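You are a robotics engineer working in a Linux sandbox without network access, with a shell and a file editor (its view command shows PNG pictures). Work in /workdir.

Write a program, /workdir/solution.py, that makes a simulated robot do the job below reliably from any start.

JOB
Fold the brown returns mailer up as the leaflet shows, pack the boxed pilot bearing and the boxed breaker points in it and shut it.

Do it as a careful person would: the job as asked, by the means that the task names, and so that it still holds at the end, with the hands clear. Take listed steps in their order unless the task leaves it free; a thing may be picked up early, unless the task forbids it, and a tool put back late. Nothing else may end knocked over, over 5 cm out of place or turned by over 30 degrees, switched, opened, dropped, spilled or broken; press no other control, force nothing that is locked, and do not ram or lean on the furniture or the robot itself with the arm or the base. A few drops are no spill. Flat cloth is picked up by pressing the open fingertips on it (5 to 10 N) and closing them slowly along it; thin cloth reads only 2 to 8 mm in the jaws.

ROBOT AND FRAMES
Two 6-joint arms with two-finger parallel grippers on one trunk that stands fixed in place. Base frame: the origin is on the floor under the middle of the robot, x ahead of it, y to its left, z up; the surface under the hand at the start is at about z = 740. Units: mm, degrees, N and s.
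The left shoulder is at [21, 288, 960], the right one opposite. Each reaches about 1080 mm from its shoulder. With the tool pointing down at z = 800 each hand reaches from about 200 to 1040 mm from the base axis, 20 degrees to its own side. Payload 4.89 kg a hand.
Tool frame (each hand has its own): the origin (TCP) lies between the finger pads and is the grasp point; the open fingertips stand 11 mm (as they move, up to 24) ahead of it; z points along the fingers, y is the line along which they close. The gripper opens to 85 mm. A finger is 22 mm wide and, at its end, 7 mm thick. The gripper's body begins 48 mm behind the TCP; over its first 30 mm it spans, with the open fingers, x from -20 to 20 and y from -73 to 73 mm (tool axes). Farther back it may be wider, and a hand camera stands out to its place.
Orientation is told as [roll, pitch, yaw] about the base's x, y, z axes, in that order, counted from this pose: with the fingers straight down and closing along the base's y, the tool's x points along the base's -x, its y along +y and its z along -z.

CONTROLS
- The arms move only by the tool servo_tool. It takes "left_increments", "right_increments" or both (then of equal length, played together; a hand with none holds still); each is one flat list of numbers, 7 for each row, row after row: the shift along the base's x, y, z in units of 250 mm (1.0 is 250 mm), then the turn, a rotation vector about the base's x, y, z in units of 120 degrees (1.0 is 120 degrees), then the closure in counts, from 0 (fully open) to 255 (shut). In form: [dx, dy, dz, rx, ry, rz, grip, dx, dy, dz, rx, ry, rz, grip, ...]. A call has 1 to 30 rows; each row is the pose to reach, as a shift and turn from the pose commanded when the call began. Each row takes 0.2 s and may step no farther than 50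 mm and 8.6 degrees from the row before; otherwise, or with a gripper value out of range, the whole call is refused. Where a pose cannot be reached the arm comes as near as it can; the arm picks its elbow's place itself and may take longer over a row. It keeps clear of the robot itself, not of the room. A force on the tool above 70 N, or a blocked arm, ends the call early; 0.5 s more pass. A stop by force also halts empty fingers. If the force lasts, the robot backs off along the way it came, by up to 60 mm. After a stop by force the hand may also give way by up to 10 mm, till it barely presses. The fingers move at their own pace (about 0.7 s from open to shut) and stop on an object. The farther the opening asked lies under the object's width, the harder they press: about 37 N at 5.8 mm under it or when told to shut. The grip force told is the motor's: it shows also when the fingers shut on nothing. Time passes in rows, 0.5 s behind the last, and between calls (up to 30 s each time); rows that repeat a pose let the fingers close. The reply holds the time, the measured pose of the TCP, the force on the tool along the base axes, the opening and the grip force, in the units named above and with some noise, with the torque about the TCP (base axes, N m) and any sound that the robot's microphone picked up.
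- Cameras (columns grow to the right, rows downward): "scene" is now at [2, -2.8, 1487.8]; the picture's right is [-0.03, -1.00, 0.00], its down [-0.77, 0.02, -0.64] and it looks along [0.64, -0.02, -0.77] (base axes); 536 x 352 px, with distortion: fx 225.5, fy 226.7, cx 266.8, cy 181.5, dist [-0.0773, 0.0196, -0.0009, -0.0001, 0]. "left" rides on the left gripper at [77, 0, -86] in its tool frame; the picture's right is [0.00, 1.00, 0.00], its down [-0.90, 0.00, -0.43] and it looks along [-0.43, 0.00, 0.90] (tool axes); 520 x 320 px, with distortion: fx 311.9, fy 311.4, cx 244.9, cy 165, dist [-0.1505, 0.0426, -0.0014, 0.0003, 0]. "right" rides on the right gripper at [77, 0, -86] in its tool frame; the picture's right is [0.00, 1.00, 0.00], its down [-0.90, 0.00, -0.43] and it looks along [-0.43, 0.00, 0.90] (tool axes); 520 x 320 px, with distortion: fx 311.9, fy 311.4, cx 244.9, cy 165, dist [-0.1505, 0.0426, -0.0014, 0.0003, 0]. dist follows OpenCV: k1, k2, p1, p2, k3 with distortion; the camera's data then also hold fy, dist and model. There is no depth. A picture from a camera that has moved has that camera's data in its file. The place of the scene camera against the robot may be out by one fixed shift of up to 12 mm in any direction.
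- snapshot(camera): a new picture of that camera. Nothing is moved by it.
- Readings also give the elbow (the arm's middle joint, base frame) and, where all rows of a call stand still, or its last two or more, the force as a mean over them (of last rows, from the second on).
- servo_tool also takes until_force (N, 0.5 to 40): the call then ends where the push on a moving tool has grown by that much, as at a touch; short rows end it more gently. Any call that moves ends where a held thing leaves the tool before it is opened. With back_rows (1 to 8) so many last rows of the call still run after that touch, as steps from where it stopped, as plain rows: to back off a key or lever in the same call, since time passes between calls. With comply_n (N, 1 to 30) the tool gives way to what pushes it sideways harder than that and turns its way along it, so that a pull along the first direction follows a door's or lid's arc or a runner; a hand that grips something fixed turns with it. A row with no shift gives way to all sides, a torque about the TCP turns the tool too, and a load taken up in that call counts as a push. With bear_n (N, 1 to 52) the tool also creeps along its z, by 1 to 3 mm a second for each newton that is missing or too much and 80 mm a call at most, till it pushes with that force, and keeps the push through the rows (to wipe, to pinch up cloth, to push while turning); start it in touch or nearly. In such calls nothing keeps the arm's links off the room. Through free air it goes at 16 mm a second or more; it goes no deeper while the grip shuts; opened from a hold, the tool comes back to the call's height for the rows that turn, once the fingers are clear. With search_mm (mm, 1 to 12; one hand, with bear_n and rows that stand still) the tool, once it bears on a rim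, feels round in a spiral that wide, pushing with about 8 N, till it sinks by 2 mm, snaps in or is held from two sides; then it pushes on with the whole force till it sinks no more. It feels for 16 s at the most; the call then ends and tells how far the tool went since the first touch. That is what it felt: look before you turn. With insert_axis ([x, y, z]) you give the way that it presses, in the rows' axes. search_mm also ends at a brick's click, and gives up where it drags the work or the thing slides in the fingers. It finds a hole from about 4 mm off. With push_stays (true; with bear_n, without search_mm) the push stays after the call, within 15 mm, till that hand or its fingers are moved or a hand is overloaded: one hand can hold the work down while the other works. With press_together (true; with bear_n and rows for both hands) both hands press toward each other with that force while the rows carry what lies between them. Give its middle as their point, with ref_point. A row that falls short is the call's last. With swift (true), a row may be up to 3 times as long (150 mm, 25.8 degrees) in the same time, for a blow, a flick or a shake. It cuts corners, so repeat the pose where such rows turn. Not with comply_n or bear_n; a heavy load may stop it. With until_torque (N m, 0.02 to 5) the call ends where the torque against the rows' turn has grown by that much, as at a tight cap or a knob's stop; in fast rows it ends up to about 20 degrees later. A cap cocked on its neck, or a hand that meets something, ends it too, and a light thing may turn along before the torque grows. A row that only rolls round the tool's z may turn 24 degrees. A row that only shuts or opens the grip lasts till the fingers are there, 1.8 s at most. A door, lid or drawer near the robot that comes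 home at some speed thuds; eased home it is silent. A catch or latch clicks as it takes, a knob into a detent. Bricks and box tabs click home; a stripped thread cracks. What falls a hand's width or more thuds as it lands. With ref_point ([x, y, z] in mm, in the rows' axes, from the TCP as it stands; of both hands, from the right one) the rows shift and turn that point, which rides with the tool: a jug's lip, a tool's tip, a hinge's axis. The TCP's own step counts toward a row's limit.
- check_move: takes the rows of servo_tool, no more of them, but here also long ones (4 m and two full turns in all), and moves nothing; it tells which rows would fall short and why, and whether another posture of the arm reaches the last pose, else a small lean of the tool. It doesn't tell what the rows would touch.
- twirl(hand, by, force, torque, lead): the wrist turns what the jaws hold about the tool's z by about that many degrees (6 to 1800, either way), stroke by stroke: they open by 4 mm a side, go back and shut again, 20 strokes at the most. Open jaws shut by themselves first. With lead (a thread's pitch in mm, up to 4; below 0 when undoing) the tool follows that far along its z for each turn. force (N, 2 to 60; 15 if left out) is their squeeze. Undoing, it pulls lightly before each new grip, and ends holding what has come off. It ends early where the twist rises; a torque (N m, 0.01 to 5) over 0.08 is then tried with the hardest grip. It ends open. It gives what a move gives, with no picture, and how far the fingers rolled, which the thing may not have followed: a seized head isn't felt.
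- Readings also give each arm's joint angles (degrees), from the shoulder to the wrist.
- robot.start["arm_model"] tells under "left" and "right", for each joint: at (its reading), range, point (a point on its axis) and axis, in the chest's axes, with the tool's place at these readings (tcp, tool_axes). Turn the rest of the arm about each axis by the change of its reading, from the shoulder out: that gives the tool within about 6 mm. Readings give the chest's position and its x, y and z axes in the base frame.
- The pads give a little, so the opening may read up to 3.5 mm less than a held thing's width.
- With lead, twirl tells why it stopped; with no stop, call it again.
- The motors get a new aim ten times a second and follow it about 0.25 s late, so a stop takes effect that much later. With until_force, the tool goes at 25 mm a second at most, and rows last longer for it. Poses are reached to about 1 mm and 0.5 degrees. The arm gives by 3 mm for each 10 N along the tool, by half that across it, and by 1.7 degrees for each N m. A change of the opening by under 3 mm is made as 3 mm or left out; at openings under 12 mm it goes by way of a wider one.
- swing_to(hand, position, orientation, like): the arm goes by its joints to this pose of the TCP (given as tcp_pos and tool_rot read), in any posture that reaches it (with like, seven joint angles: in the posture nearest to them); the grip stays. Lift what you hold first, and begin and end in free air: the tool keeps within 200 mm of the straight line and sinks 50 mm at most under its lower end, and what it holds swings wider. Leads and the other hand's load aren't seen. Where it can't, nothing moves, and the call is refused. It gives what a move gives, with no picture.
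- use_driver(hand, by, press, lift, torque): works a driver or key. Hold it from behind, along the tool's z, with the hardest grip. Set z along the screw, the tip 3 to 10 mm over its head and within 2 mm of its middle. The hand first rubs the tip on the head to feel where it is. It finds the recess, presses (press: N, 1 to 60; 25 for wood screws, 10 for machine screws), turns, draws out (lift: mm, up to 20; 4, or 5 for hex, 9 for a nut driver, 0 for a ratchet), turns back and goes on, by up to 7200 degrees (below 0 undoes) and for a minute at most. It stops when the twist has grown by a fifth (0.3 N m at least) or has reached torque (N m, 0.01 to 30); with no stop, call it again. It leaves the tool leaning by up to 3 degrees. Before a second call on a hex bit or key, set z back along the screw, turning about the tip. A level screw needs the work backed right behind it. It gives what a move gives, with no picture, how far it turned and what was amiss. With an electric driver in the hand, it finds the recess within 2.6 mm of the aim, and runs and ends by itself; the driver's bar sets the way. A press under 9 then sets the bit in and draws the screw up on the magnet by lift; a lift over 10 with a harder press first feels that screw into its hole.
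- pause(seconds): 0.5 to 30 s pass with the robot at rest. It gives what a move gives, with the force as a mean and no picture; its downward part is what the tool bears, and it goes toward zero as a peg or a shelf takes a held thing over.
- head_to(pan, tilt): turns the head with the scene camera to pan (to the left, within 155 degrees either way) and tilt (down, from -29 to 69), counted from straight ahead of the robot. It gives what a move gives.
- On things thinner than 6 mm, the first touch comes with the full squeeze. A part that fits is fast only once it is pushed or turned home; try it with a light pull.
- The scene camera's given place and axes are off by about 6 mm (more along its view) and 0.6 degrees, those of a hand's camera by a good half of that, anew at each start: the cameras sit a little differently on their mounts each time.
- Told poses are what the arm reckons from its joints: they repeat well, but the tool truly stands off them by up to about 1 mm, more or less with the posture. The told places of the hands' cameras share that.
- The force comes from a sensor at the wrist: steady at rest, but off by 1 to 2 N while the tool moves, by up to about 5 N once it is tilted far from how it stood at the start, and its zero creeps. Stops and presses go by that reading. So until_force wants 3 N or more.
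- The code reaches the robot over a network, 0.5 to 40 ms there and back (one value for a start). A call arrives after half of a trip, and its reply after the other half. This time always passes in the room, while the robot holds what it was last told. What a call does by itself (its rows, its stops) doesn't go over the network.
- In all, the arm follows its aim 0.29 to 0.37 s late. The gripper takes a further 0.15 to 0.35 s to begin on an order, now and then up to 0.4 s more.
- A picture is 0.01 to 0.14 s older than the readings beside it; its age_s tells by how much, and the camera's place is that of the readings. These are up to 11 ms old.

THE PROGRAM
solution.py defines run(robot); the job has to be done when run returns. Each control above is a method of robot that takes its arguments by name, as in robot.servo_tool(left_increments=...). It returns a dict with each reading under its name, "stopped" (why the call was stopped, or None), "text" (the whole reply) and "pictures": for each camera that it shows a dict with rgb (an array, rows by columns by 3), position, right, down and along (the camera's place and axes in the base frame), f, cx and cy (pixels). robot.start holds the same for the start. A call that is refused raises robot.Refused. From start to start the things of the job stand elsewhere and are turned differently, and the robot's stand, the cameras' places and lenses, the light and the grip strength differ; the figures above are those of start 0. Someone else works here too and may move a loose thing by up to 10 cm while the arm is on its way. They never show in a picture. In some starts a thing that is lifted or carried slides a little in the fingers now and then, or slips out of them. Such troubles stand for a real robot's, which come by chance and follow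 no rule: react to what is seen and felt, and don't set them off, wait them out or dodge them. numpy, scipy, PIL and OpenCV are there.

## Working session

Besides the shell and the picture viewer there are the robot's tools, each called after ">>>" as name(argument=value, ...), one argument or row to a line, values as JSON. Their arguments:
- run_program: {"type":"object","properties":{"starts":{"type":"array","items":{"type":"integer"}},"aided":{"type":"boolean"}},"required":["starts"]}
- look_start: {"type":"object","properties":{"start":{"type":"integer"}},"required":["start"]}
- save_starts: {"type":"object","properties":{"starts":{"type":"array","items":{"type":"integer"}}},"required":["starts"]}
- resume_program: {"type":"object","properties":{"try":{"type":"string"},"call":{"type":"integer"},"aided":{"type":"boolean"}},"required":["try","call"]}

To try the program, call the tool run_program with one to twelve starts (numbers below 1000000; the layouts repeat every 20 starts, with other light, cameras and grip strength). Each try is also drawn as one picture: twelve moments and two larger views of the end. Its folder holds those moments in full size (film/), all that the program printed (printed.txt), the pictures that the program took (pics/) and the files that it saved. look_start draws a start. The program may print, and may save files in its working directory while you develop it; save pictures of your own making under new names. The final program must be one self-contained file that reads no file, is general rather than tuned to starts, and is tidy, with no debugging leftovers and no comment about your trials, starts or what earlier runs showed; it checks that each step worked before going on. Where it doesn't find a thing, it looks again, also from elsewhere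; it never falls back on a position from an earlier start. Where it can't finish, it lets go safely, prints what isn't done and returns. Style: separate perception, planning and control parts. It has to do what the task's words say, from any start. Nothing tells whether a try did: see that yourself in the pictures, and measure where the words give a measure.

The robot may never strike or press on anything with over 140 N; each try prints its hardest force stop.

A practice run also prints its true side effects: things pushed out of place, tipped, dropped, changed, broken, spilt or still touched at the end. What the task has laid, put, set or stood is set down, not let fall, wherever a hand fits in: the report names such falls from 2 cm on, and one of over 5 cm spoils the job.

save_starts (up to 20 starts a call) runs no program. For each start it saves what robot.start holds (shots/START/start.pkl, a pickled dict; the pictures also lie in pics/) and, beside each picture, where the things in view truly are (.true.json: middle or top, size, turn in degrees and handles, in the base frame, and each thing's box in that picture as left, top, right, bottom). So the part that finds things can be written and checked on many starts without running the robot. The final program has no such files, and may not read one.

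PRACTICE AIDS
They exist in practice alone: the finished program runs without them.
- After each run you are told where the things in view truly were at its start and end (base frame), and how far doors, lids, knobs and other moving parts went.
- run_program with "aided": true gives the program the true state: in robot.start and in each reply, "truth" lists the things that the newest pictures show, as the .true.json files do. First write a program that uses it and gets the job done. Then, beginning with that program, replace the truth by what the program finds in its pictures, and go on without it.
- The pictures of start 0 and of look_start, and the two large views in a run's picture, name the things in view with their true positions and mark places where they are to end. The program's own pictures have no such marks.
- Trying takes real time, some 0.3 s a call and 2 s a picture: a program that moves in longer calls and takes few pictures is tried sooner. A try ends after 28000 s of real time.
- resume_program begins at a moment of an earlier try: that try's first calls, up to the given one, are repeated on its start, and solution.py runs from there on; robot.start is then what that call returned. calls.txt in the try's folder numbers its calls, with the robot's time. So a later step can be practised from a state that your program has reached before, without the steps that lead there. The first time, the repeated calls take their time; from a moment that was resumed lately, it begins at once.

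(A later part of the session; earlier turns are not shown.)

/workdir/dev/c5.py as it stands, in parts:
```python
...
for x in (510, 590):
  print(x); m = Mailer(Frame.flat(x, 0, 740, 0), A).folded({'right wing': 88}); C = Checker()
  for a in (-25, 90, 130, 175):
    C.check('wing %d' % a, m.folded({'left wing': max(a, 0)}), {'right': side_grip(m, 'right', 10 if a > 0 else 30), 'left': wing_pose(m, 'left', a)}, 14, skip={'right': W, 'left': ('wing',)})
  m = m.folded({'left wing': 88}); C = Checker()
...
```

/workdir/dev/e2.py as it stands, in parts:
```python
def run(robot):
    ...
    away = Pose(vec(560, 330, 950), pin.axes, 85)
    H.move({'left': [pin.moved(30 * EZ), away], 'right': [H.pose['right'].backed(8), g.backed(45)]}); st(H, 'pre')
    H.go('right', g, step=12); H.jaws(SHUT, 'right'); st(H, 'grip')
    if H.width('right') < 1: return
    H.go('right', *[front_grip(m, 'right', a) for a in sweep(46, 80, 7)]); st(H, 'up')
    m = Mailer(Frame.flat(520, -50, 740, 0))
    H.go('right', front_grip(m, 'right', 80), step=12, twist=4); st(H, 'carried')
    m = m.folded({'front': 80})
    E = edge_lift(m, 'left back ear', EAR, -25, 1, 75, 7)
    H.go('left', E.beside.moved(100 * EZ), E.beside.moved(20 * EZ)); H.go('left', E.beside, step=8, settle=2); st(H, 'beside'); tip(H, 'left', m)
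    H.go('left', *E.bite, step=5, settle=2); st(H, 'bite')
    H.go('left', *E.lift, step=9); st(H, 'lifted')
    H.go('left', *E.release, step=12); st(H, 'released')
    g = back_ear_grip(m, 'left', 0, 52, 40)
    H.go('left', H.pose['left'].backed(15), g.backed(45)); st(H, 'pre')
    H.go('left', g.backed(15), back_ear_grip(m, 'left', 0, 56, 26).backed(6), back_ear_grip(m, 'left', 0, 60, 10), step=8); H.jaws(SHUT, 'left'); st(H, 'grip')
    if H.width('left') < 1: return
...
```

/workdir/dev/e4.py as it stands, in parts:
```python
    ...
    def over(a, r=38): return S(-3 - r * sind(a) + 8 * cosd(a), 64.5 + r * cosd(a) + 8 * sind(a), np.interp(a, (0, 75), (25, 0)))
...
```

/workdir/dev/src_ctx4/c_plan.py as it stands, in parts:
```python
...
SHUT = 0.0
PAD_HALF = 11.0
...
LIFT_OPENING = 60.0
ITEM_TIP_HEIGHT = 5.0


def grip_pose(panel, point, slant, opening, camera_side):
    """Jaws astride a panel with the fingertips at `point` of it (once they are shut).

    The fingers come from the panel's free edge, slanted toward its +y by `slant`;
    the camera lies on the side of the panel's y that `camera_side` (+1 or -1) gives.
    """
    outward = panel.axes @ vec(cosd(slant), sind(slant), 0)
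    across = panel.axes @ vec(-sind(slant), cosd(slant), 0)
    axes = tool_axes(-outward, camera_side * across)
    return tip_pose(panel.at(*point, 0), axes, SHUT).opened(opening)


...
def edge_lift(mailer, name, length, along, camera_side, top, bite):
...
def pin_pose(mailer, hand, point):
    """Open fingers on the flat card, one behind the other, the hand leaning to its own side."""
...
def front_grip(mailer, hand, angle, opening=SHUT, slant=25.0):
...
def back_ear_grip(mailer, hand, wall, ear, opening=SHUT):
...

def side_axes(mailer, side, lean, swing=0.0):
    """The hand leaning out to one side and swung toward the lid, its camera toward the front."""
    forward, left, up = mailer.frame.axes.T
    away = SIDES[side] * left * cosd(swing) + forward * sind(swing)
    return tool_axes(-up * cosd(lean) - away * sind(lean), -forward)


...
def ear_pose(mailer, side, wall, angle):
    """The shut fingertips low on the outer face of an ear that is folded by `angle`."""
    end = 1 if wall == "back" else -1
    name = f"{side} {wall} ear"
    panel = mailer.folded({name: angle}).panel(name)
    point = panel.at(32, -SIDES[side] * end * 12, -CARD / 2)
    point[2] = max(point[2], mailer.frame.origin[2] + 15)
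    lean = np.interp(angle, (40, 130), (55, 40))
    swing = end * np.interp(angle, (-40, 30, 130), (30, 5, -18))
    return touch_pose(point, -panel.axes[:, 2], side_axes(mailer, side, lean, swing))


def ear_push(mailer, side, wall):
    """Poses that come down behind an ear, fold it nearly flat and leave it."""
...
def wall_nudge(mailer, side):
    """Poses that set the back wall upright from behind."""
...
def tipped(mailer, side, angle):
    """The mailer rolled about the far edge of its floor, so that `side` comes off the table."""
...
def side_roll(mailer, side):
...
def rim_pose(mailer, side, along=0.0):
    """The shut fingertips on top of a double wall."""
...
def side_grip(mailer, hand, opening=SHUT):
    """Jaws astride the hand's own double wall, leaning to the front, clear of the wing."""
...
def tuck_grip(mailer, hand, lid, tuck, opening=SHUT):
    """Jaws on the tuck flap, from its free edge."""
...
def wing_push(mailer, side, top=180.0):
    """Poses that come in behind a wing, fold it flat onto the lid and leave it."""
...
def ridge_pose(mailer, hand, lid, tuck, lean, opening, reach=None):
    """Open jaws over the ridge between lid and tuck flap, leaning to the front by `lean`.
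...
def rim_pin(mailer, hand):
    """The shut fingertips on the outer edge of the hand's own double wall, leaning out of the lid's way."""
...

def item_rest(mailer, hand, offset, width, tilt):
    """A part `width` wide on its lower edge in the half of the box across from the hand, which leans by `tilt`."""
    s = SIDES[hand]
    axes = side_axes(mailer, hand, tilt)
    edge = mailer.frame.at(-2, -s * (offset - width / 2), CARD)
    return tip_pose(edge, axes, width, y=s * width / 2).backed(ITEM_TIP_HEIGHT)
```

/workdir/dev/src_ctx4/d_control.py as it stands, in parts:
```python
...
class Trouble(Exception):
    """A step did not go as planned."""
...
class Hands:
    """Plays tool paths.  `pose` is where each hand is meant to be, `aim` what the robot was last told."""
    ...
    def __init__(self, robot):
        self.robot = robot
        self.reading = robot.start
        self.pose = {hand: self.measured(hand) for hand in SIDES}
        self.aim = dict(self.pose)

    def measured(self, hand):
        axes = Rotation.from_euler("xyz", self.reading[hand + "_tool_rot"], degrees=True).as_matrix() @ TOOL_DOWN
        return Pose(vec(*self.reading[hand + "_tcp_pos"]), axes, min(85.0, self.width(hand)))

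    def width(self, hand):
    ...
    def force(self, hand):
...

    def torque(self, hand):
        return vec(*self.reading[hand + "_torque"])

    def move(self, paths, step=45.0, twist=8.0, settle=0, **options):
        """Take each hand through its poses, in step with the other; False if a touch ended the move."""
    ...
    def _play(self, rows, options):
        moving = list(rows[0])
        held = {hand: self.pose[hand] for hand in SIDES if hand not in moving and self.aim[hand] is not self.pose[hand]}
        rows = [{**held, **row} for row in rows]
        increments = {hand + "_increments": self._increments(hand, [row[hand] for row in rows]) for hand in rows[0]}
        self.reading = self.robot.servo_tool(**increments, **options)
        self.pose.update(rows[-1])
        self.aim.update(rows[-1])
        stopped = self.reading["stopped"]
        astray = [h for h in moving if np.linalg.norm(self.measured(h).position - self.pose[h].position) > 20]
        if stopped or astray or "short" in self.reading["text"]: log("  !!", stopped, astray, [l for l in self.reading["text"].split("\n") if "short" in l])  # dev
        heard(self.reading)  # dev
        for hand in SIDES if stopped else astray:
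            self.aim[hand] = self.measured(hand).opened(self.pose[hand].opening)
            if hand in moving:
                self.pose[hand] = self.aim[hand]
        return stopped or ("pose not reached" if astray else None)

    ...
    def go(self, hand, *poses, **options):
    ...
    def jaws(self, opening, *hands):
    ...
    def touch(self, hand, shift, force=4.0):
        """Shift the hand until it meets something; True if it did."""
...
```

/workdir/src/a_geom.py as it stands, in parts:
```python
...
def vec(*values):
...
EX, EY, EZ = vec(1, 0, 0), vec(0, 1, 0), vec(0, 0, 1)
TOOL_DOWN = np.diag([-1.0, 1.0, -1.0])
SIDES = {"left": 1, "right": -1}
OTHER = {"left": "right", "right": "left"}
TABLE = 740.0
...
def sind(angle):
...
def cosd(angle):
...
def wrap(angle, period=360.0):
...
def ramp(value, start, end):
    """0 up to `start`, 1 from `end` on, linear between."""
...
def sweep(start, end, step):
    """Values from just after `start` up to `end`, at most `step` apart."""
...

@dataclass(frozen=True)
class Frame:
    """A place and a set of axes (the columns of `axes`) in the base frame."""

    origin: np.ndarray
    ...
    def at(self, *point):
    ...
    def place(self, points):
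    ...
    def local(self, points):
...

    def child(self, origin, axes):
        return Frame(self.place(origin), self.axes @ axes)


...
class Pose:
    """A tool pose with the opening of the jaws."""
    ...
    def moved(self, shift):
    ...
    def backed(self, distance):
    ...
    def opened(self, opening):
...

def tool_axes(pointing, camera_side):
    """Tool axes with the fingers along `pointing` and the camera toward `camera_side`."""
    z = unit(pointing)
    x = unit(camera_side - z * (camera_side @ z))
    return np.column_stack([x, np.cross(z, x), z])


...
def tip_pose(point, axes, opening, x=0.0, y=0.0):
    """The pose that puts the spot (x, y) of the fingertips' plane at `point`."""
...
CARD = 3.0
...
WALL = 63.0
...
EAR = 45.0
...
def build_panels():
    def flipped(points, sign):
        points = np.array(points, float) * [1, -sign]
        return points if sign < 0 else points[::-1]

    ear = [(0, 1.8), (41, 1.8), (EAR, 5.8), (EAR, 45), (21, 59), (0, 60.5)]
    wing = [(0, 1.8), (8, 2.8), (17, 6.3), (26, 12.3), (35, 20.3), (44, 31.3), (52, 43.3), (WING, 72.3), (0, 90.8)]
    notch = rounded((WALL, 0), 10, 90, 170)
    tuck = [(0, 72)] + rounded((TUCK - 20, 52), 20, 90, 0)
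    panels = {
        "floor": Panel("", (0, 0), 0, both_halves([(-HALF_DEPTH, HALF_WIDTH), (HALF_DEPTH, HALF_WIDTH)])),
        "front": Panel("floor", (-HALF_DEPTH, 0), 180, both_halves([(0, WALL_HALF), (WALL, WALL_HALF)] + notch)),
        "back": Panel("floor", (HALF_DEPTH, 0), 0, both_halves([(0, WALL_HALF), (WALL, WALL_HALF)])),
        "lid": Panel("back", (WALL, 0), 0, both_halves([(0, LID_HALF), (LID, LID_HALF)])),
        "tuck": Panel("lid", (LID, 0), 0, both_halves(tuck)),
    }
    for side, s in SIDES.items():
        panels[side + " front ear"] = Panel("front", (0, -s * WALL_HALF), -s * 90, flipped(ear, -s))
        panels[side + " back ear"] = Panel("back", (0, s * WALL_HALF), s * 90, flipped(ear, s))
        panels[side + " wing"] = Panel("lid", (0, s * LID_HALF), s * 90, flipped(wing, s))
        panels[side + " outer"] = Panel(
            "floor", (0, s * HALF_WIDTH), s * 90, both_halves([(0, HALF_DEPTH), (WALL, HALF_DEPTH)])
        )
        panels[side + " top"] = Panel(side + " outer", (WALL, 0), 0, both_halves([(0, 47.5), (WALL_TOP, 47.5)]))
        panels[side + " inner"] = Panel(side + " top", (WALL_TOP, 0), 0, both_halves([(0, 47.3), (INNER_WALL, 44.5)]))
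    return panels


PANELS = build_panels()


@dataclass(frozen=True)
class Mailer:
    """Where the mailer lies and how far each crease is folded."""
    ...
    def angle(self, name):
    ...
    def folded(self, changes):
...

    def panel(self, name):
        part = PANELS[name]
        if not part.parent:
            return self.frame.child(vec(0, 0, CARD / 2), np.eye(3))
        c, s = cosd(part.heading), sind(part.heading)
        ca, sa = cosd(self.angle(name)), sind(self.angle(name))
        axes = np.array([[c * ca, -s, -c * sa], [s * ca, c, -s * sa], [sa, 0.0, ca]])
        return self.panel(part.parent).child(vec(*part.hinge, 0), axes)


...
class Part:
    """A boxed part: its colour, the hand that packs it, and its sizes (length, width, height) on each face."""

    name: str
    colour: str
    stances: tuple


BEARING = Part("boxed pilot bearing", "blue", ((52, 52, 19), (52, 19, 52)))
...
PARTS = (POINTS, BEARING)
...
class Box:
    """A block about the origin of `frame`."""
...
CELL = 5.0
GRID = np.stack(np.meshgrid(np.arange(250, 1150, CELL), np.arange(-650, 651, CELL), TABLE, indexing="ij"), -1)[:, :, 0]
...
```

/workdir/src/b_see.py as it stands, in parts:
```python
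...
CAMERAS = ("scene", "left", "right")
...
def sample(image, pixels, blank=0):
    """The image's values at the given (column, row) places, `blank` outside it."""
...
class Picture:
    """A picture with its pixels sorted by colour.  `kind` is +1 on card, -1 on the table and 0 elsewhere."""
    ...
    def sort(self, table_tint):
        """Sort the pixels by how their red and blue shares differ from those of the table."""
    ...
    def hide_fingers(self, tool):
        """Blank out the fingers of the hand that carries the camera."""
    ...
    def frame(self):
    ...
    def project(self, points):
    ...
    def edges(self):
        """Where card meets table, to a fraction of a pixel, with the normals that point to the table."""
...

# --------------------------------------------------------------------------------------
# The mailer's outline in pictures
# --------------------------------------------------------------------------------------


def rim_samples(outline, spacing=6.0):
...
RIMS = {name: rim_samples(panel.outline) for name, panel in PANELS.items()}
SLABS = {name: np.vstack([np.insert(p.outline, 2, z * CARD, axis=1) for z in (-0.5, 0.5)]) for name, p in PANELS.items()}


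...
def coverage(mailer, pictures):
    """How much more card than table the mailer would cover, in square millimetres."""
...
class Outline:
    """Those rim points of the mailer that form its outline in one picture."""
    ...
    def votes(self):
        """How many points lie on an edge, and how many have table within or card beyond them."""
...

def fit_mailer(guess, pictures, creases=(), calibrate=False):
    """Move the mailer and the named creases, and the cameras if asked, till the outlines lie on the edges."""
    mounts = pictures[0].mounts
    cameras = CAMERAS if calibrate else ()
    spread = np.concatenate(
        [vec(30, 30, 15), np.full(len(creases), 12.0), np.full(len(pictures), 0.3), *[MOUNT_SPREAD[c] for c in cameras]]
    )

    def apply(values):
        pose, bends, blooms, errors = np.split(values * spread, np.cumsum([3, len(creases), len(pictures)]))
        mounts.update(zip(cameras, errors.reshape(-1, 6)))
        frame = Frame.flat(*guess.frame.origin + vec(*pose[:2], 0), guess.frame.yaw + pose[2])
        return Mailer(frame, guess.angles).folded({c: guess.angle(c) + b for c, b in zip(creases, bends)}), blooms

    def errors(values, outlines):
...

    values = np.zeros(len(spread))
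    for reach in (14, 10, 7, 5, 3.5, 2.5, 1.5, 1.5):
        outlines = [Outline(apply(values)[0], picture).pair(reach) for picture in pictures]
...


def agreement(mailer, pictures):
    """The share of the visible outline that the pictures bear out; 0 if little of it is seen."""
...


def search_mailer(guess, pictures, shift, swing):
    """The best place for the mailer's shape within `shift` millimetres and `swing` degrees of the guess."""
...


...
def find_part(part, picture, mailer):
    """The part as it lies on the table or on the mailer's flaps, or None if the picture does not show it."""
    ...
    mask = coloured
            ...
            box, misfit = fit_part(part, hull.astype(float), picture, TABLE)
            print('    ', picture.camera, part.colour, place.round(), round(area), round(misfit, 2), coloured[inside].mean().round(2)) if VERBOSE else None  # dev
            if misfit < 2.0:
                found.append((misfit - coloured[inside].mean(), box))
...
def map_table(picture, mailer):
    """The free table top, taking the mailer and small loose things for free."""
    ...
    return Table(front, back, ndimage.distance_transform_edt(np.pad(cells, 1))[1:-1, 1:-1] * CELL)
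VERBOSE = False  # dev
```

View /workdir/pics/room.png

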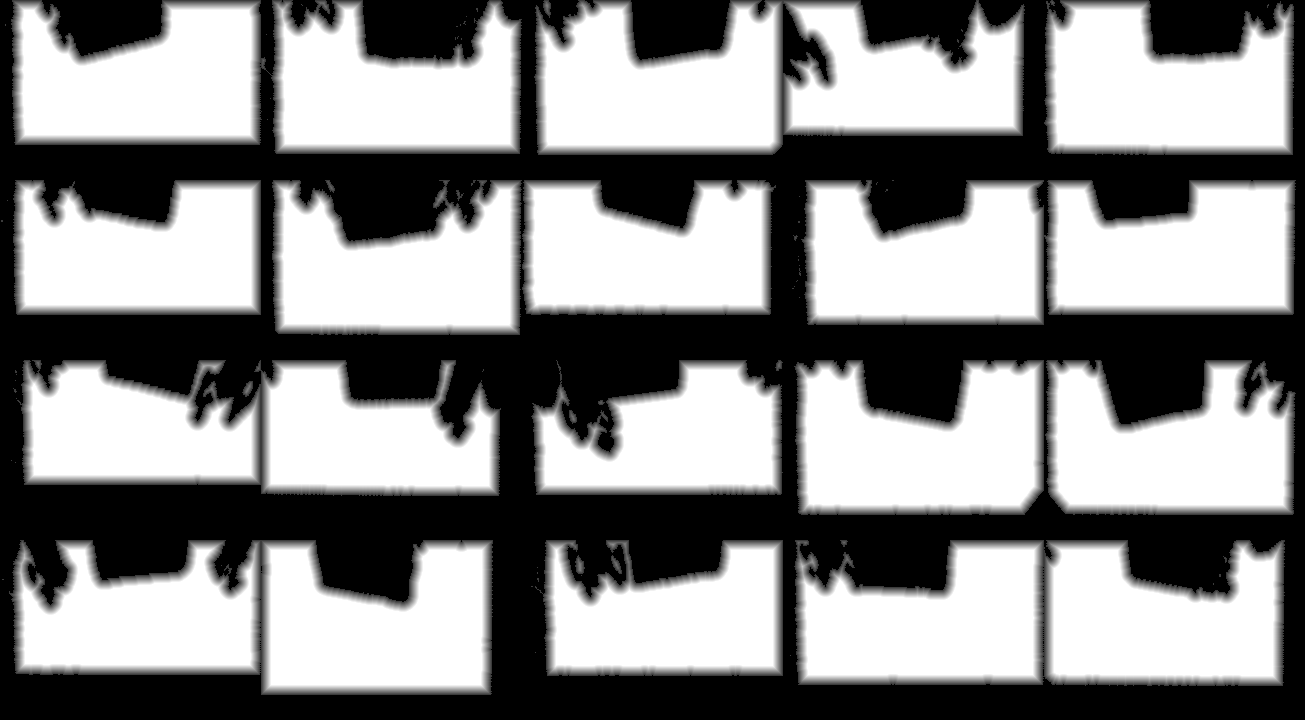

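```bash
cd /workdir && for r in 028 032 036 040; do echo "== $r"; cut -c1-170 runs/${r}_start0/log.txt | grep -v "^    " | head -32; done
```

```text
== 028
press          t=5 l F[-8, 3, 30] w85.7 r F[0, -1, 2] w60.5  | ([596, -83, 741], -3.0, 0) 
bite           t=7 l F[-2, 2, 28] w86.0 r F[-11, -1, 2] w61.9  | ([598, -83, 741], -3.0, 0) 
lifted         t=11 l F[4, 0, 26] w86.0 r F[-13, 1, 2] w61.9 front=69 | ([599, -83, 741], -2.0, 0) 
released       t=13 l F[-2, 2, 28] w86.0 r F[0, 0, 1] w60.5 front=33 | ([599, -83, 741], -2.0, 0) 
pre            t=16 l F[-1, 0, 0] w85.1 r F[-1, 0, 1] w40.3 front=33 | ([598, -83, 742], -2.0, 0) 
grip           t=20 l F[-1, 0, 0] w85.1 r F[1, 0, 5] w3.2 front=44 | ([601, -83, 741], -3.0, 0) 
up             t=21 l F[-1, 0, 0] w85.1 r F[2, 2, 11] w3.6 front=77 | ([601, -83, 741], -3.0, 0) 
carried        t=23 l F[-1, -1, 0] w85.1 r F[3, -2, 9] w3.2 front=77 | ([525, -52, 741], 0.0, 0) 
beside         t=28 l F[0, 0, 2] w60.8 r F[2, -1, 8] w3.2 front=78 | ([523, -51, 742], 0.0, 0) 
bite           t=30 l F[5, 10, 0] w61.9 r F[-2, -6, 12] w2.9 front=79 | ([522, -53, 741], -1.0, 0) 
lifted         t=34 l F[1, 2, 3] w61.9 r F[-3, -9, 13] w2.9 front=79 Lbe=73 | ([522, -53, 741], -1.0, 0) 
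released       t=36 l F[0, 0, 0] w60.8 r F[-1, -3, 10] w2.9 front=79 Lbe=35 | ([522, -52, 741], -1.0, 0) 
pre            t=38 l F[-1, -1, -1] w39.6 r F[-2, -4, 13] w2.9 front=79 Lbe=35 | ([522, -52, 741], 0.0, 0) 
grip           t=42 l F[0, -3, 2] w2.9 r F[0, -2, 9] w3.2 front=79 Lbe=60 | ([522, -51, 741], 0.0, 0) 
wall up        t=46 l F[2, 2, 1] w3.2 r F[-1, -2, 11] w3.2 back=94 front=81 | ([521, -51, 743], 0.0, 2) 
let go         t=50 l F[0, 0, 1] w3.2 r F[0, 0, 1] w30.1 back=94 front=46 Lbe=-1 | ([522, -53, 743], 1.0, 1) 
over           t=53 l F[0, 1, 3] w3.2 r F[0, 0, 1] w30.1 back=138 front=45 Lbe=-8 Rbe=-4 | ([520, -51, 743], 1.0, 1) 
over 146       t=55 l F[1, 1, 6] w3.2 r F[0, 0, 1] w30.1 back=143 front=45 Lbe=-18 Rbe=-12 | ([519, -52, 743], 1.0, 1) 
over 150       t=56 l F[1, 2, 8] w3.2 r F[0, 0, 1] w30.1 back=147 front=45 Lbe=-26 Rbe=-22 | ([519, -52, 743], 1.0, 2) 
over 154       t=57 l F[2, 2, 12] w3.6 r F[0, -1, 1] w30.1 back=150 front=45 Lbe=-32 Rbe=-29 | ([519, -51, 744], 1.0, 2) 
over 158       t=58 l F[4, 3, 13] w3.6 r F[0, 0, 1] w30.1 back=152 front=45 Lbe=-41 Louter=4 Rbe=-38 | ([518, -51, 750], 1.0, 5) 
over 162       t=60 l F[5, 1, 15] w3.6 r F[0, 0, 1] w30.1 back=155 front=42 Lbe=-48 Louter=5 Rbe=-50 | ([516, -52, 750], 0.0, 5) 
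over 166       t=61 l F[5, 0, 16] w3.6 r F[0, 0, 1] w30.1 back=157 front=28 Lbe=-56 Lfe=4 Louter=7 Rbe=-60 | ([516, -52, 753], 0.0, 6) 
back           t=66 l F[-1, 0, 0] w2.9 r F[0, 0, 1] w30.1 back=91 front=35 Lfe=1 Linner=1 Louter=3 Ltop=2 Rbe=-28 | ([518, -53, 756], -1.0, 6) 
free           t=69 l F[-1, 0, 0] w30.1 r F[0, 0, 1] w30.1 back=91 front=35 Lbe=-10 Lfe=1 Linner=1 Ltop=1 | ([518, -51, 742], 0.0, 0) 
== 032
grip           t=76 l F[-1, 0, 0] w30.1 r F[2, 0, 6] w3.2 back=88 front=73 Lfe=1 Linner=1 Rbe=-28 | ([523, -50, 741], 0.0, 0) 
back half      t=82 l F[0, 1, 0] w0.0 r F[-2, -1, 10] w3.2 back=90 front=74 Lbe=66 Lfe=1 Linner=1 Ltop=1 | ([520, -50, 742], 1.0, 0) 
back pushed    t=85 l F[-2, 1, 0] w0.0 r F[-3, -1, 10] w2.9 back=80 front=74 Lbe=163 Lfe=1 Linner=1 Ltop=1 | ([521, -51, 742], 0.0, 0) 
back left      t=87 l F[-1, 1, 0] w0.0 r F[-2, -1, 9] w3.2 back=79 front=74 Lbe=83 Lfe=1 Linner=1 Ltop=1 Rbe=-28 | ([520, -50, 741], 0.0, 0) 
front half     t=93 l F[-1, 1, -1] w0.0 r F[0, 0, 7] w2.9 back=80 front=74 Lbe=83 Lfe=77 Linner=1 Rbe=-28 | ([521, -51, 741], -1.0, 0) 
front pushed   t=95 l F[1, 1, 1] w0.0 r F[0, -2, 7] w3.2 back=80 front=74 Lbe=83 Lfe=172 Linner=1 | ([521, -51, 741], 0.0, 0) 
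front left     t=97 l F[-1, 0, 0] w0.0 r F[-3, -1, 10] w3.2 back=80 front=74 Lbe=83 Lfe=88 Linner=1 Rbe=-28 | ([520, -50, 742], 0.0, 0) 
nudge          t=101 l F[2, 0, -1] w0.0 r F[-2, -1, 6] w3.2 back=93 front=76 Lbe=83 Lfe=88 Linner=1 | ([519, -50, 743], 1.0, 1) 
nudged         t=103 l F[-1, -1, -1] w0.0 r F[-4, -3, 13] w3.2 back=90 front=74 Lbe=83 Lfe=88 | ([520, -50, 741], 0.0, 0) 
raised         t=106 l F[-1, 0, 0] w0.0 r F[0, 2, 8] w3.2 back=89 front=59 Lfe=88 Linner=1 Rbe=-28 Router=3 Rtop=3 | ([522, -55, 754], 0.0, 6) 
under          t=107 l F[-1, 0, 0] w0.0 r F[1, 1, 8] w3.2 back=89 front=59 Lbe=83 Lfe=88 Linner=1 Rbe=-28 Router=3 Rtop=3 | ([522, -55, 754], 0.0, 6) 
down           t=108 l F[-1, 0, -1] w0.0 r F[1, -3, 6] w3.2 back=88 front=79 Lbe=83 Lfe=88 Linner=8 Louter=21 Ltop=9 Rtop=1 | ([522, -52, 742], -1.0, 0) 
arc90          t=111 l F[-1, 1, 0] w0.0 r F[2, -1, 5] w2.9 back=86 front=89 Lbe=89 Lfe=89 Linner=5 Louter=85 Ltop=6 | ([520, -51, 741], 0.0, 0) 
over           t=114 l F[1, 1, 2] w0.0 r F[0, -1, 7] w3.2 back=86 front=90 Lbe=90 Lfe=90 Linner=13 Louter=90 Ltop=56 | ([520, -51, 741], 0.0, 0) 
opened         t=116 l F[0, -1, 2] w66.8 r F[0, -1, 6] w3.2 back=86 front=90 Lbe=89 Lfe=89 Linner=10 Louter=88 Ltop=64 Rbe=-28 | ([520, -51, 741], 0.0, 0) 
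tilt           t=119 l F[0, 1, 2] w50.0 r F[-1, -3, 9] w3.2 back=86 front=90 Lbe=89 Lfe=89 Linner=9 Louter=86 Ltop=85 Rbe=-28 | ([519, -51, 741], 0.0, 0) 
d50            t=120 l F[0, 1, 4] w44.5 r F[0, -1, 6] w3.2 back=86 front=90 Lbe=89 Lfe=89 Linner=27 Louter=86 Ltop=89 Rbe=-28 | ([519, -51, 741], 0.0, 0) 
d30            t=122 l F[0, 0, 2] w39.6 r F[0, 0, 8] w3.2 back=86 front=90 Lbe=89 Lfe=89 Linner=39 Louter=88 Ltop=98 Rbe=-28 | ([519, -51, 741], 0.0, 0) 
w28            t=123 l F[0, -2, 0] w28.4 r F[0, 0, 6] w3.2 back=86 front=90 Lbe=89 Lfe=89 Linner=50 Louter=89 Ltop=98 Rbe=-28 | ([519, -51, 741], 0.0, 0) 
w20            t=124 l F[0, 0, 2] w20.0 r F[0, 0, 6] w3.2 back=86 front=90 Lbe=89 Lfe=89 Linner=63 Louter=89 Ltop=98 Rbe=-28 | ([519, -51, 741], 0.0, 0) 
w14            t=126 l F[0, -5, 2] w18.0 r F[-1, 0, 8] w3.2 back=86 front=90 Lbe=89 Lfe=89 Linner=75 Louter=89 Ltop=89 Rbe=-28 | ([519, -50, 741], 0.0, 0) 
w10            t=128 l F[-2, -6, 2] w16.7 r F[0, 3, 7] w3.2 back=86 front=90 Lbe=89 Lfe=89 Linner=83 Louter=89 Ltop=84 Rbe=-28 | ([519, -50, 742], 0.0, 0) 
w4             t=129 l F[-2, -6, 2] w16.4 r F[1, 3, 6] w3.2 back=86 front=90 Lbe=89 Lfe=89 Linner=86 Louter=89 Ltop=82 Rbe=-28 | ([519, -50, 741], 0.0, 0) 
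open           t=131 l F[-1, -1, 1] w30.1 r F[0, 1, 6] w3.2 back=86 front=90 Lbe=89 Lfe=89 Linner=78 Louter=88 Ltop=80 Rbe=-28 | ([519, -50, 741], 0.0, 0) 
== 036
both           t=151 l F[1, 1, 0] w2.9 r F[-2, -2, 19] w2.9 back=89 front=90 Lfe=90 Linner=85 Louter=90 Ltop=94 Rbe=-28 Rtop=1 | ([520, -50, 742], 0.0, 0) 
handed         t=154 l F[0, 1, 0] w2.9 r F[0, -1, 0] w23.9 back=89 front=90 Lfe=89 Linner=85 Louter=90 Ltop=94 Rbe=-28 Rtop=1 | ([521, -50, 742], 0.0, 0) 
  !! None [] ["right hand out of reach, approached as far as the arm can: row 15 (row 15: the arm would meet the robot's body; short by 6.0 mm and 0.0 degrees)"]
front pushed   t=162 l F[-2, 9, 2] w3.2 r F[3, -11, -2] w0.0 back=88 front=90 Lfe=89 Linner=85 Louter=90 Ltop=94 lid=-4 Rbe=-28 Rfe=172 Rtop=1 Rwing=28 | ([521, -45, 742]
front left     t=165 l F[-1, 0, 2] w2.9 r F[0, -1, 0] w0.0 back=88 front=90 Lfe=89 Linner=85 Louter=90 Ltop=94 lid=-1 Rbe=-28 Rfe=88 Rtop=1 Rwing=9 | ([520, -49, 742], 0.
back pushed    t=172 l F[3, 6, 1] w3.6 r F[-2, -8, 2] w0.0 back=88 front=89 Lfe=89 Linner=85 Louter=90 Ltop=94 lid=-1 Rbe=144 Rfe=88 Rtop=1 Rwing=11 | ([524, -44, 742], 3
back left      t=174 l F[1, 0, 2] w2.9 r F[0, -1, 0] w0.0 back=88 front=90 Lfe=89 Linner=85 Louter=90 Ltop=94 lid=-1 Rbe=73 Rfe=88 Rtop=1 Rwing=10 | ([520, -49, 742], 0.0
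raised         t=176 l F[-1, 0, 2] w2.9 r F[0, -2, 0] w0.0 back=88 front=90 Lfe=89 Linner=85 Louter=90 Ltop=94 lid=-1 Rbe=73 Rfe=88 Rtop=1 | ([520, -48, 752], 0.0, 7) 
under          t=177 l F[0, 0, 1] w2.9 r F[0, -1, 0] w0.0 back=88 front=90 Lfe=89 Linner=85 Louter=90 Ltop=94 lid=-1 Rbe=73 Rfe=88 Rtop=1 | ([520, -48, 752], 0.0, 7) 
down           t=179 l F[0, 2, 2] w2.9 r F[0, -1, -1] w0.0 back=88 front=90 Lfe=89 Linner=85 Louter=90 Ltop=94 lid=-1 Rbe=73 Rfe=88 Rinner=10 Router=18 Rtop=11 Rwing=10 |
over           t=183 l F[0, 1, 2] w2.9 r F[-1, -2, 2] w0.0 back=88 front=90 Lfe=89 Linner=85 Louter=90 Ltop=94 Rbe=90 Rfe=90 Rinner=13 Router=90 Rtop=54 Rwing=8 | ([521, 
astride        t=189 l F[0, -2, 0] w2.9 r F[0, 5, 7] w28.4 back=89 front=90 Lfe=89 Linner=85 Louter=90 Ltop=94 lid=-2 Rbe=89 Rfe=89 Rinner=63 Router=89 Rtop=98 Rwing=7 | 
squeezed       t=196 l F[0, -5, 0] w3.2 r F[-1, 7, 9] w9.2 back=88 front=89 Lfe=89 Linner=85 Louter=90 Ltop=94 lid=-2 Rbe=90 Rfe=90 Rinner=109 Router=90 Rtop=71 Rwing=5 |
above          t=200 l F[-1, 1, 0] w2.9 r F[0, 0, 0] w0.0 back=88 front=90 Lfe=89 Linner=85 Louter=90 Ltop=94 lid=-2 Rbe=90 Rfe=90 Rinner=104 Router=90 Rtop=75 Rwing=6 | 
  ** t=202.4 ['heard: click'] {'heard': 'click'}
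pressed        t=202 l F[1, 0, 0] w2.9 r F[-5, -1, 18] w0.0 back=89 front=90 Lfe=89 Linner=85 Louter=90 Ltop=94 lid=-2 Rbe=90 Rfe=90 Rinner=99 Router=90 Rtop=81 Rwing=6 |
done           t=204 l F[0, 0, 1] w2.9 r F[-1, 0, 0] w0.0 back=89 front=90 Lfe=89 Linner=85 Louter=90 Ltop=94 lid=-2 Rfe=90 Rinner=99 Router=90 Rtop=81 Rwing=6 | ([521, -
== 040
near           t=297 l F[0, 0, 0] w35.6 r F[0, -1, 0] w0.0 back=89 front=90 Ltop=93 Lwing=86 Rbe=89 Rfe=89 Rinner=86 Router=90 Rtop=93 Rwing=86 | ([521, -50, 741], 0.0, 0
pinned         t=301 l F[0, 0, 0] w2.9 r F[-6, -2, 30] w0.0  | ([521, -50, 741], 0.0, 0)
tuck           t=304 l F[0, 3, 8] w3.2 r F[-2, -4, 27] w0.0 back=86 lid=-32 tuck=108 | ([522, -50, 741], -1.0, 0)
unfold         t=307 l F[1, 5, 2] w2.9 r F[-2, -5, 26] w0.0 back=90 lid=5 tuck=55 | ([522, -50, 742], -1.0, 0)
let go         t=309 l F[-1, 2, 0] w40.0 r F[-1, -5, 26] w0.0 lid=-2 | ([522, -49, 741], -1.0, 0)
astride        t=315 l F[1, -1, 0] w85.1 r F[-1, -4, 26] w0.0  | ([522, -49, 741], -1.0, 0)
lid 15 58      t=316 l F[2, -1, -1] w85.1 r F[-2, -5, 26] w0.0 lid=12 | ([522, -49, 741], -1.0, 0)
lid 32 58      t=318 l F[5, 2, 1] w85.1 r F[-1, -4, 26] w0.0 lid=26 | ([521, -49, 742], 0.0, 0)
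lid 34 58      t=319 l F[4, 2, 6] w69.7 r F[-1, -3, 26] w0.0 tuck=63 | ([518, -48, 741], 2.0, 0)
lid 40 76      t=321 l F[1, 0, 3] w61.6 r F[-1, -3, 26] w0.0 Lwing=87 lid=35 Rwing=88 tuck=79 | ([518, -48, 741], 2.0, 0)
lid 46 96      t=323 l F[-1, 0, 3] w56.3 r F[-1, -3, 26] w0.0 lid=42 tuck=99 | ([518, -48, 741], 2.0, 0)
lid 51 107     t=324 l F[-2, 1, 4] w49.1 r F[0, -3, 26] w0.0 lid=46 tuck=110 | ([518, -48, 741], 2.0, 0)
lid 58 108     t=326 l F[3, 2, 2] w42.8 r F[-1, -3, 26] w0.0 lid=53 tuck=114 | ([518, -48, 741], 2.0, 0)
  !! stopped in row 3 (left hand): the held thing left the tool; the commanded pose is now the measured one [] []
lid 68 106     t=329 l F[2, 1, 2] w38.3 r F[-3, -5, 27] w0.0 lid=63 tuck=112 | ([518, -48, 741], 2.0, 0)
lid 72 100     t=330 l F[3, 0, 2] w60.5 r F[-3, -5, 26] w0.0 Linner=87 lid=67 tuck=105 | ([518, -48, 741], 2.0, 0)
lid 80 95      t=332 l F[-1, 0, 2] w59.9 r F[-3, -5, 26] w0.0 Lwing=89 lid=76 tuck=101 | ([518, -48, 741], 2.0, 0)
lid 88 90      t=333 l F[-1, 0, 3] w59.9 r F[-3, -4, 26] w0.0 lid=85 tuck=94 | ([518, -48, 741], 2.0, 0)
lid 93 90      t=334 l F[0, 0, 3] w59.9 r F[-2, -4, 26] w0.0 lid=90 tuck=89 | ([518, -48, 741], 2.0, 0)
lid 96 90      t=336 l F[0, 1, 8] w60.8 r F[-2, -4, 26] w0.0  | ([518, -48, 741], 2.0, 0)
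up             t=337 l F[1, 0, 0] w59.9 r F[-2, -4, 26] w0.0  | ([518, -48, 741], 2.0, 0)
up             t=338 l F[0, 0, 0] w59.9 r F[-2, -4, 26] w0.0  | ([518, -47, 741], 2.0, 0)
clear          t=339 l F[0, 0, 0] w59.9 r F[0, 0, 0] w0.0  | ([518, -47, 741], 2.0, 0)
later          t=350 l F[1, 0, 0] w59.9 r F[1, -1, 0] w0.0  | ([518, -47, 741], 2.0, 0)
```

```bash
cd /workdir && python3 - <<'EOF'
p='/workdir/src/b_see.py'; t=open(p).read()
t=t.replace('VERBOSE = False  # dev\n','')
t=t.replace("            print('    ', picture.camera, part.colour, place.round(), round(area), round(misfit, 2), coloured[inside].mean().round(2)) if VERBOSE else None  # dev\n",'')
t=t.replace('''def search_mailer(''','''def scan_crease(mailer, name, angles, pictures):
    """The mailer with one crease at whichever of these angles covers most card."""
    return max((mailer.folded({name: angle}) for angle in angles), key=lambda option: coverage(option, pictures))


def search_mailer(''')
t=t.replace('''

# --------------------------------------------------------------------------------------
# The boxed parts and the table
''','''

def locate_mailer(guess, pictures, creases=(), shift=132.0, swing=48.0):
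    """The mailer where the pictures show it, near the guess or farther off; None if they do not."""
    near = fit_mailer(guess, pictures, creases)
    share = agreement(near, pictures)
    if share < 0.8:
        far = fit_mailer(search_mailer(guess, pictures, shift, swing), pictures, creases)
        if agreement(far, pictures) > share + 0.05:
            near, share = far, agreement(far, pictures)
    log('      share %.2f' % share, [tuple(map(int, Outline(near, p).votes())) for p in pictures])  # dev
    return near if share > 0.55 else None


# --------------------------------------------------------------------------------------
# The boxed parts and the table
''')
t+='''

class Eyes:
    """The three cameras, with what is known of the errors of their mounts."""

    def __init__(self, robot):
        self.robot = robot
        self.mounts = {camera: np.zeros(6) for camera in CAMERAS}
        first = Picture("scene", robot.start["pictures"]["scene"], self.mounts)
        ahead = GRID[(np.abs(GRID[..., 0] - 660) < 130) & (np.abs(GRID[..., 1]) < 500)]
        self.table_tint = vec(*[np.nanmedian(sample(first.tint[..., c], first.project(ahead), np.nan)) for c in (0, 1)])

    def take(self, *cameras):
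        pictures = []
        for camera in cameras:
            reading = self.robot.snapshot(camera=camera)
            picture = Picture(camera, reading["pictures"][camera], self.mounts).sort(self.table_tint)
            pictures.append(picture.hide_fingers(told_pose(reading, camera)) if camera in SIDES else picture)
        return pictures
'''
open(p,'w').write(t)

p='/workdir/src/a_geom.py'; t=open(p).read()
t=t.replace('''def tool_axes(''','''def told_pose(reading, hand):
    axes = Rotation.from_euler("xyz", reading[hand + "_tool_rot"], degrees=True).as_matrix() @ TOOL_DOWN
    return Pose(vec(*reading[hand + "_tcp_pos"]), axes, min(85.0, reading[hand + "_grip_width"]))


def tool_axes(''',1)
t=t.replace('''    def panel(self, name):''','''    def placed(self, x, y, yaw):
        return Mailer(Frame.flat(x, y, TABLE, yaw), self.angles)

    def panel(self, name):''')
t=t.replace('''        return self.panel(part.parent).child(vec(*part.hinge, 0), axes)
''','''        return self.panel(part.parent).child(vec(*part.hinge, 0), axes)
''')
t=t.replace('''    def child(self, origin, axes):''','''    def near(self, other, distance, angle, period=360.0):
        close = np.linalg.norm((self.origin - other.origin)[:2]) < distance
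        return close and abs(wrap(self.yaw - other.yaw, period)) < angle

    def child(self, origin, axes):''')
t=t.replace("its colour, the hand that packs it, and its sizes","its colour and its sizes")
open(p,'w').write(t)

p='/workdir/src/d_control.py'; t=open(p).read()
t=t.replace('''        axes = Rotation.from_euler("xyz", self.reading[hand + "_tool_rot"], degrees=True).as_matrix() @ TOOL_DOWN
        return Pose(vec(*self.reading[hand + "_tcp_pos"]), axes, min(85.0, self.width(hand)))
''','''        return told_pose(self.reading, hand)
''')
t=t.replace('''        self.aim = dict(self.pose)
''','''        self.aim = dict(self.pose)
        self.clicks = 0
''')
t=t.replace('''        stopped = self.reading["stopped"]
''','''        self.clicks += "click" in str(self.reading.get("heard"))
        stopped = self.reading["stopped"]
''')
t=t.replace('''    def torque(self, hand):
        return vec(*self.reading[hand + "_torque"])

''','')
open(p,'w').write(t)

p='/workdir/src/c_plan.py'; t=open(p).read()
t=t.replace('''def grip_pose(''','''def view_pose(target, out, tilt, distance):
    """The open hand with its camera `distance` from the target, `tilt` off the vertical toward `out`."""
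    axes = tool_axes(-EZ * cosd(tilt - CAMERA_TILT) - out * sind(tilt - CAMERA_TILT), out)
    return Pose(target + distance * (EZ * cosd(tilt) + out * sind(tilt)) - axes @ CAMERA_PLACE, axes, 85.0)


def survey_poses(mailer, hand):
    """Two views of the flat mailer, a quarter turn apart, from which a camera's mount can be told."""
    middle, out = mailer.frame.at(70, 0, 0), SIDES[hand] * EY
    return view_pose(middle + 140 * out, -EX, 25, 340), view_pose(middle * [1, 0.5, 1] + 40 * out, out, 33, 470)


def watch_pose(mailer, hand):
    """Clear of the mailer in any state, and looking at it from the hand's own front corner."""
    out = mailer.frame.axes @ vec(-cosd(55), SIDES[hand] * sind(55), 0)
    return view_pose(mailer.frame.at(10, SIDES[hand] * 15, 40), out, 42, 400)


# --------------------------------------------------------------------------------------
# Room on the table
# --------------------------------------------------------------------------------------


def stations(table):
    """How far ahead the mailer is to lie while flat, while its back wall is raised, and from then on."""
    flat = min(table.back - 285, max(560, table.front + 135))
    return flat, min(flat, max(540, table.front + 45)), max(570, table.front + 70)


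def drag_path(mailer, x):
    """Places that take the flat mailer to the middle and turn it straight where it is farthest from the leaflet."""
    (x0, y0, _), yaw = mailer.frame.origin, mailer.frame.yaw
    shares = np.linspace(0, 1, 13)[1:]
    legs = [(ramp(s, 0, 0.6), ramp(s, 0.3, 1)) if x < x0 else (ramp(s, 0.3, 1), ramp(s, 0, 0.6)) for s in shares]
    return [mailer.placed(x0 + (x - x0) * shift, y0 * (1 - shift), yaw * (1 - swing)) for shift, swing in legs]


def work_area(mailer, table):
    """For each grid cell, its distance from all that the mailer and the low hands will sweep over."""
    flat, near, work = stations(table)
    places = [mailer, *drag_path(mailer, flat), mailer.placed(near, 0, 0)]
    shapes = [m.panel(name).place(slab) for m in places for name, slab in SLABS.items()]
    shapes += [Box(Frame.flat(x, 0, TABLE, 0), size).corners for x, size in ((work, (90, 740, 1)), (work + 50, (400, 480, 1)))]
    free = np.ones(GRID.shape[:2], np.uint8)
    for corners in shapes:
        cv2.fillConvexPoly(free, cv2.convexHull(grid_cell(corners)[:, ::-1].astype(np.int32)), 0)
    return ndimage.distance_transform_edt(free) * CELL


def parking_spot(box, area, table, others):
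    """The nearest free spot on the part's own side that lies well outside the work area."""
    good = (area > 60) & (table.room > 70) & (GRID[..., 0] < 800) & (GRID[..., 1] * box.frame.origin[1] > 0)
    for other in others:
        good &= np.linalg.norm(GRID - other.frame.origin, axis=-1) > 110
    spots = GRID[good]
    return spots[np.linalg.norm(spots - box.frame.origin, axis=1).argmin()] if len(spots) else None


# --------------------------------------------------------------------------------------
# Poses on the mailer
# --------------------------------------------------------------------------------------


def drag_pose(mailer, hand):
    """The shut fingertips on the flat floor, the hand leaning to its own side however the mailer is turned."""
    away = SIDES[hand] * EY
    axes = tool_axes(-EZ * cosd(22) - away * sind(22), away)
    return tip_pose(mailer.frame.at(0, SIDES[hand] * 66, CARD), axes, SHUT, x=PAD_HALF)


def grip_pose(''',1)
t=t.replace('''ITEM_TIP_HEIGHT = 5.0
''','''ITEM_TIP_HEIGHT = 5.5
CAMERA_PLACE = vec(77, 0, -86)
CAMERA_TILT = 25.5
''')
t=t.replace('''def side_axes(''','''def overfold_grip(mailer, hand, wall):
    """The ear grip while the back wall is folded past upright; near the floor the ear bends backward."""
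    return back_ear_grip(mailer, hand, wall, -np.interp(wall, (135, 143.5, 148.5, 155, 160, 170), (0, 13, 24, 34, 41, 56)))


def side_axes(''',1)
a=t.index('def item_rest(')
t=t[:a]+'''def lid_path(mailer, hand):
    """Poses that take the ridge between the jaws, steer the tuck flap behind the front wall and press the lid home."""
    course = [(-14, 58, -30, 85, 25), (15, 58, -30, 85, 25), (32, 58, -30, 85, 25), (34, 58, -22, 70), (40, 76, -10, 62)]
    course += [(46, 96, 4, 57), (51, 107, 13, 50), (58, 108, 20, 44), (68, 106, 27, 38), (72, 100, 24, 60, 28)]
    course += [(80, 95, 12, 60, 28), (88, 90, 5, 60, 28), (93, 90, 5, 60, 28), (96, 90, 5, 60, 28)]
    return [ridge_pose(mailer, hand, *values) for values in course]


# --------------------------------------------------------------------------------------
# Poses on the parts
# --------------------------------------------------------------------------------------


def part_grip(box, hand):
    """Open jaws astride a part's width, the camera as nearly toward the robot as its shape allows."""
    length, width, _ = box.size
    best = 180 - SIDES[hand] * 15
    heading = best + wrap(box.frame.yaw - best, 90 if length == width else 180)
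    axes = tool_axes(-EZ, vec(cosd(heading), sind(heading), 0))
    return tip_pose(vec(*box.frame.origin[:2], TABLE + ITEM_TIP_HEIGHT), axes, width).opened(min(width + 30, 85.0))


def part_rest(mailer, side, width):
    """A held part on its lower edge in the half of the box across from `side`, to which the hand leans."""
    s = SIDES[side]
    offset, tilt = np.interp(width, (36, 52), (40, 26)), np.interp(width, (36, 52), (20, 14))
    edge = mailer.frame.at(0, -s * (offset - width / 2), CARD)
    return tip_pose(edge, side_axes(mailer, side, tilt), width, y=s * width / 2).backed(ITEM_TIP_HEIGHT).opened(SHUT)
'''
open(p,'w').write(t)
p='/workdir/src/a_geom.py'; t=open(p).read()
t=t.replace('''PANELS = build_panels()
''','''PANELS = build_panels()
SLABS = {name: np.vstack([np.insert(p.outline, 2, z * CARD, axis=1) for z in (-0.5, 0.5)]) for name, p in PANELS.items()}
''')
t=t.replace('''

@dataclass(frozen=True)
class Table:''','''

def grid_cell(points):
    return np.clip(np.rint((points - GRID[0, 0])[..., :2] / CELL).astype(int), 0, np.array(GRID.shape[:2]) - 1)


@dataclass(frozen=True)
class Table:''')
open(p,'w').write(t)
p='/workdir/src/b_see.py'; t=open(p).read()
t=t.replace('''SLABS = {name: np.vstack([np.insert(p.outline, 2, z * CARD, axis=1) for z in (-0.5, 0.5)]) for name, p in PANELS.items()}
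''','')
open(p,'w').write(t)
EOF
cat > src/e_job.py <<'EOF'
from c_plan import *  # dev
# ======================================================================================
# The job, step by step
# ======================================================================================

ATTEMPTS = 4


def expect(condition, complaint):
    if not condition:
        raise Trouble(complaint)


class Job:
    """`mailer` is the mailer as last seen.  `holder` is the hand on its front wall, which grips it as at `held`."""

    def __init__(self, robot):
        self.hands, self.eyes = Hands(robot), Eyes(robot)
        self.mailer = Mailer(Frame.flat(600, 0, TABLE, 0))
        self.springy = set()
        self.holder = self.held = self.table = None
        self.boxes, self.packed_from = {}, None

    def steps(self):
        return [
            ("find the mailer and the parts", self.survey),
            ("make room", self.make_room),
            ("raise the front wall", self.raise_front),
            ("raise the back wall", self.raise_back),
            ("fold the left ears in", lambda: self.fold_ears("left")),
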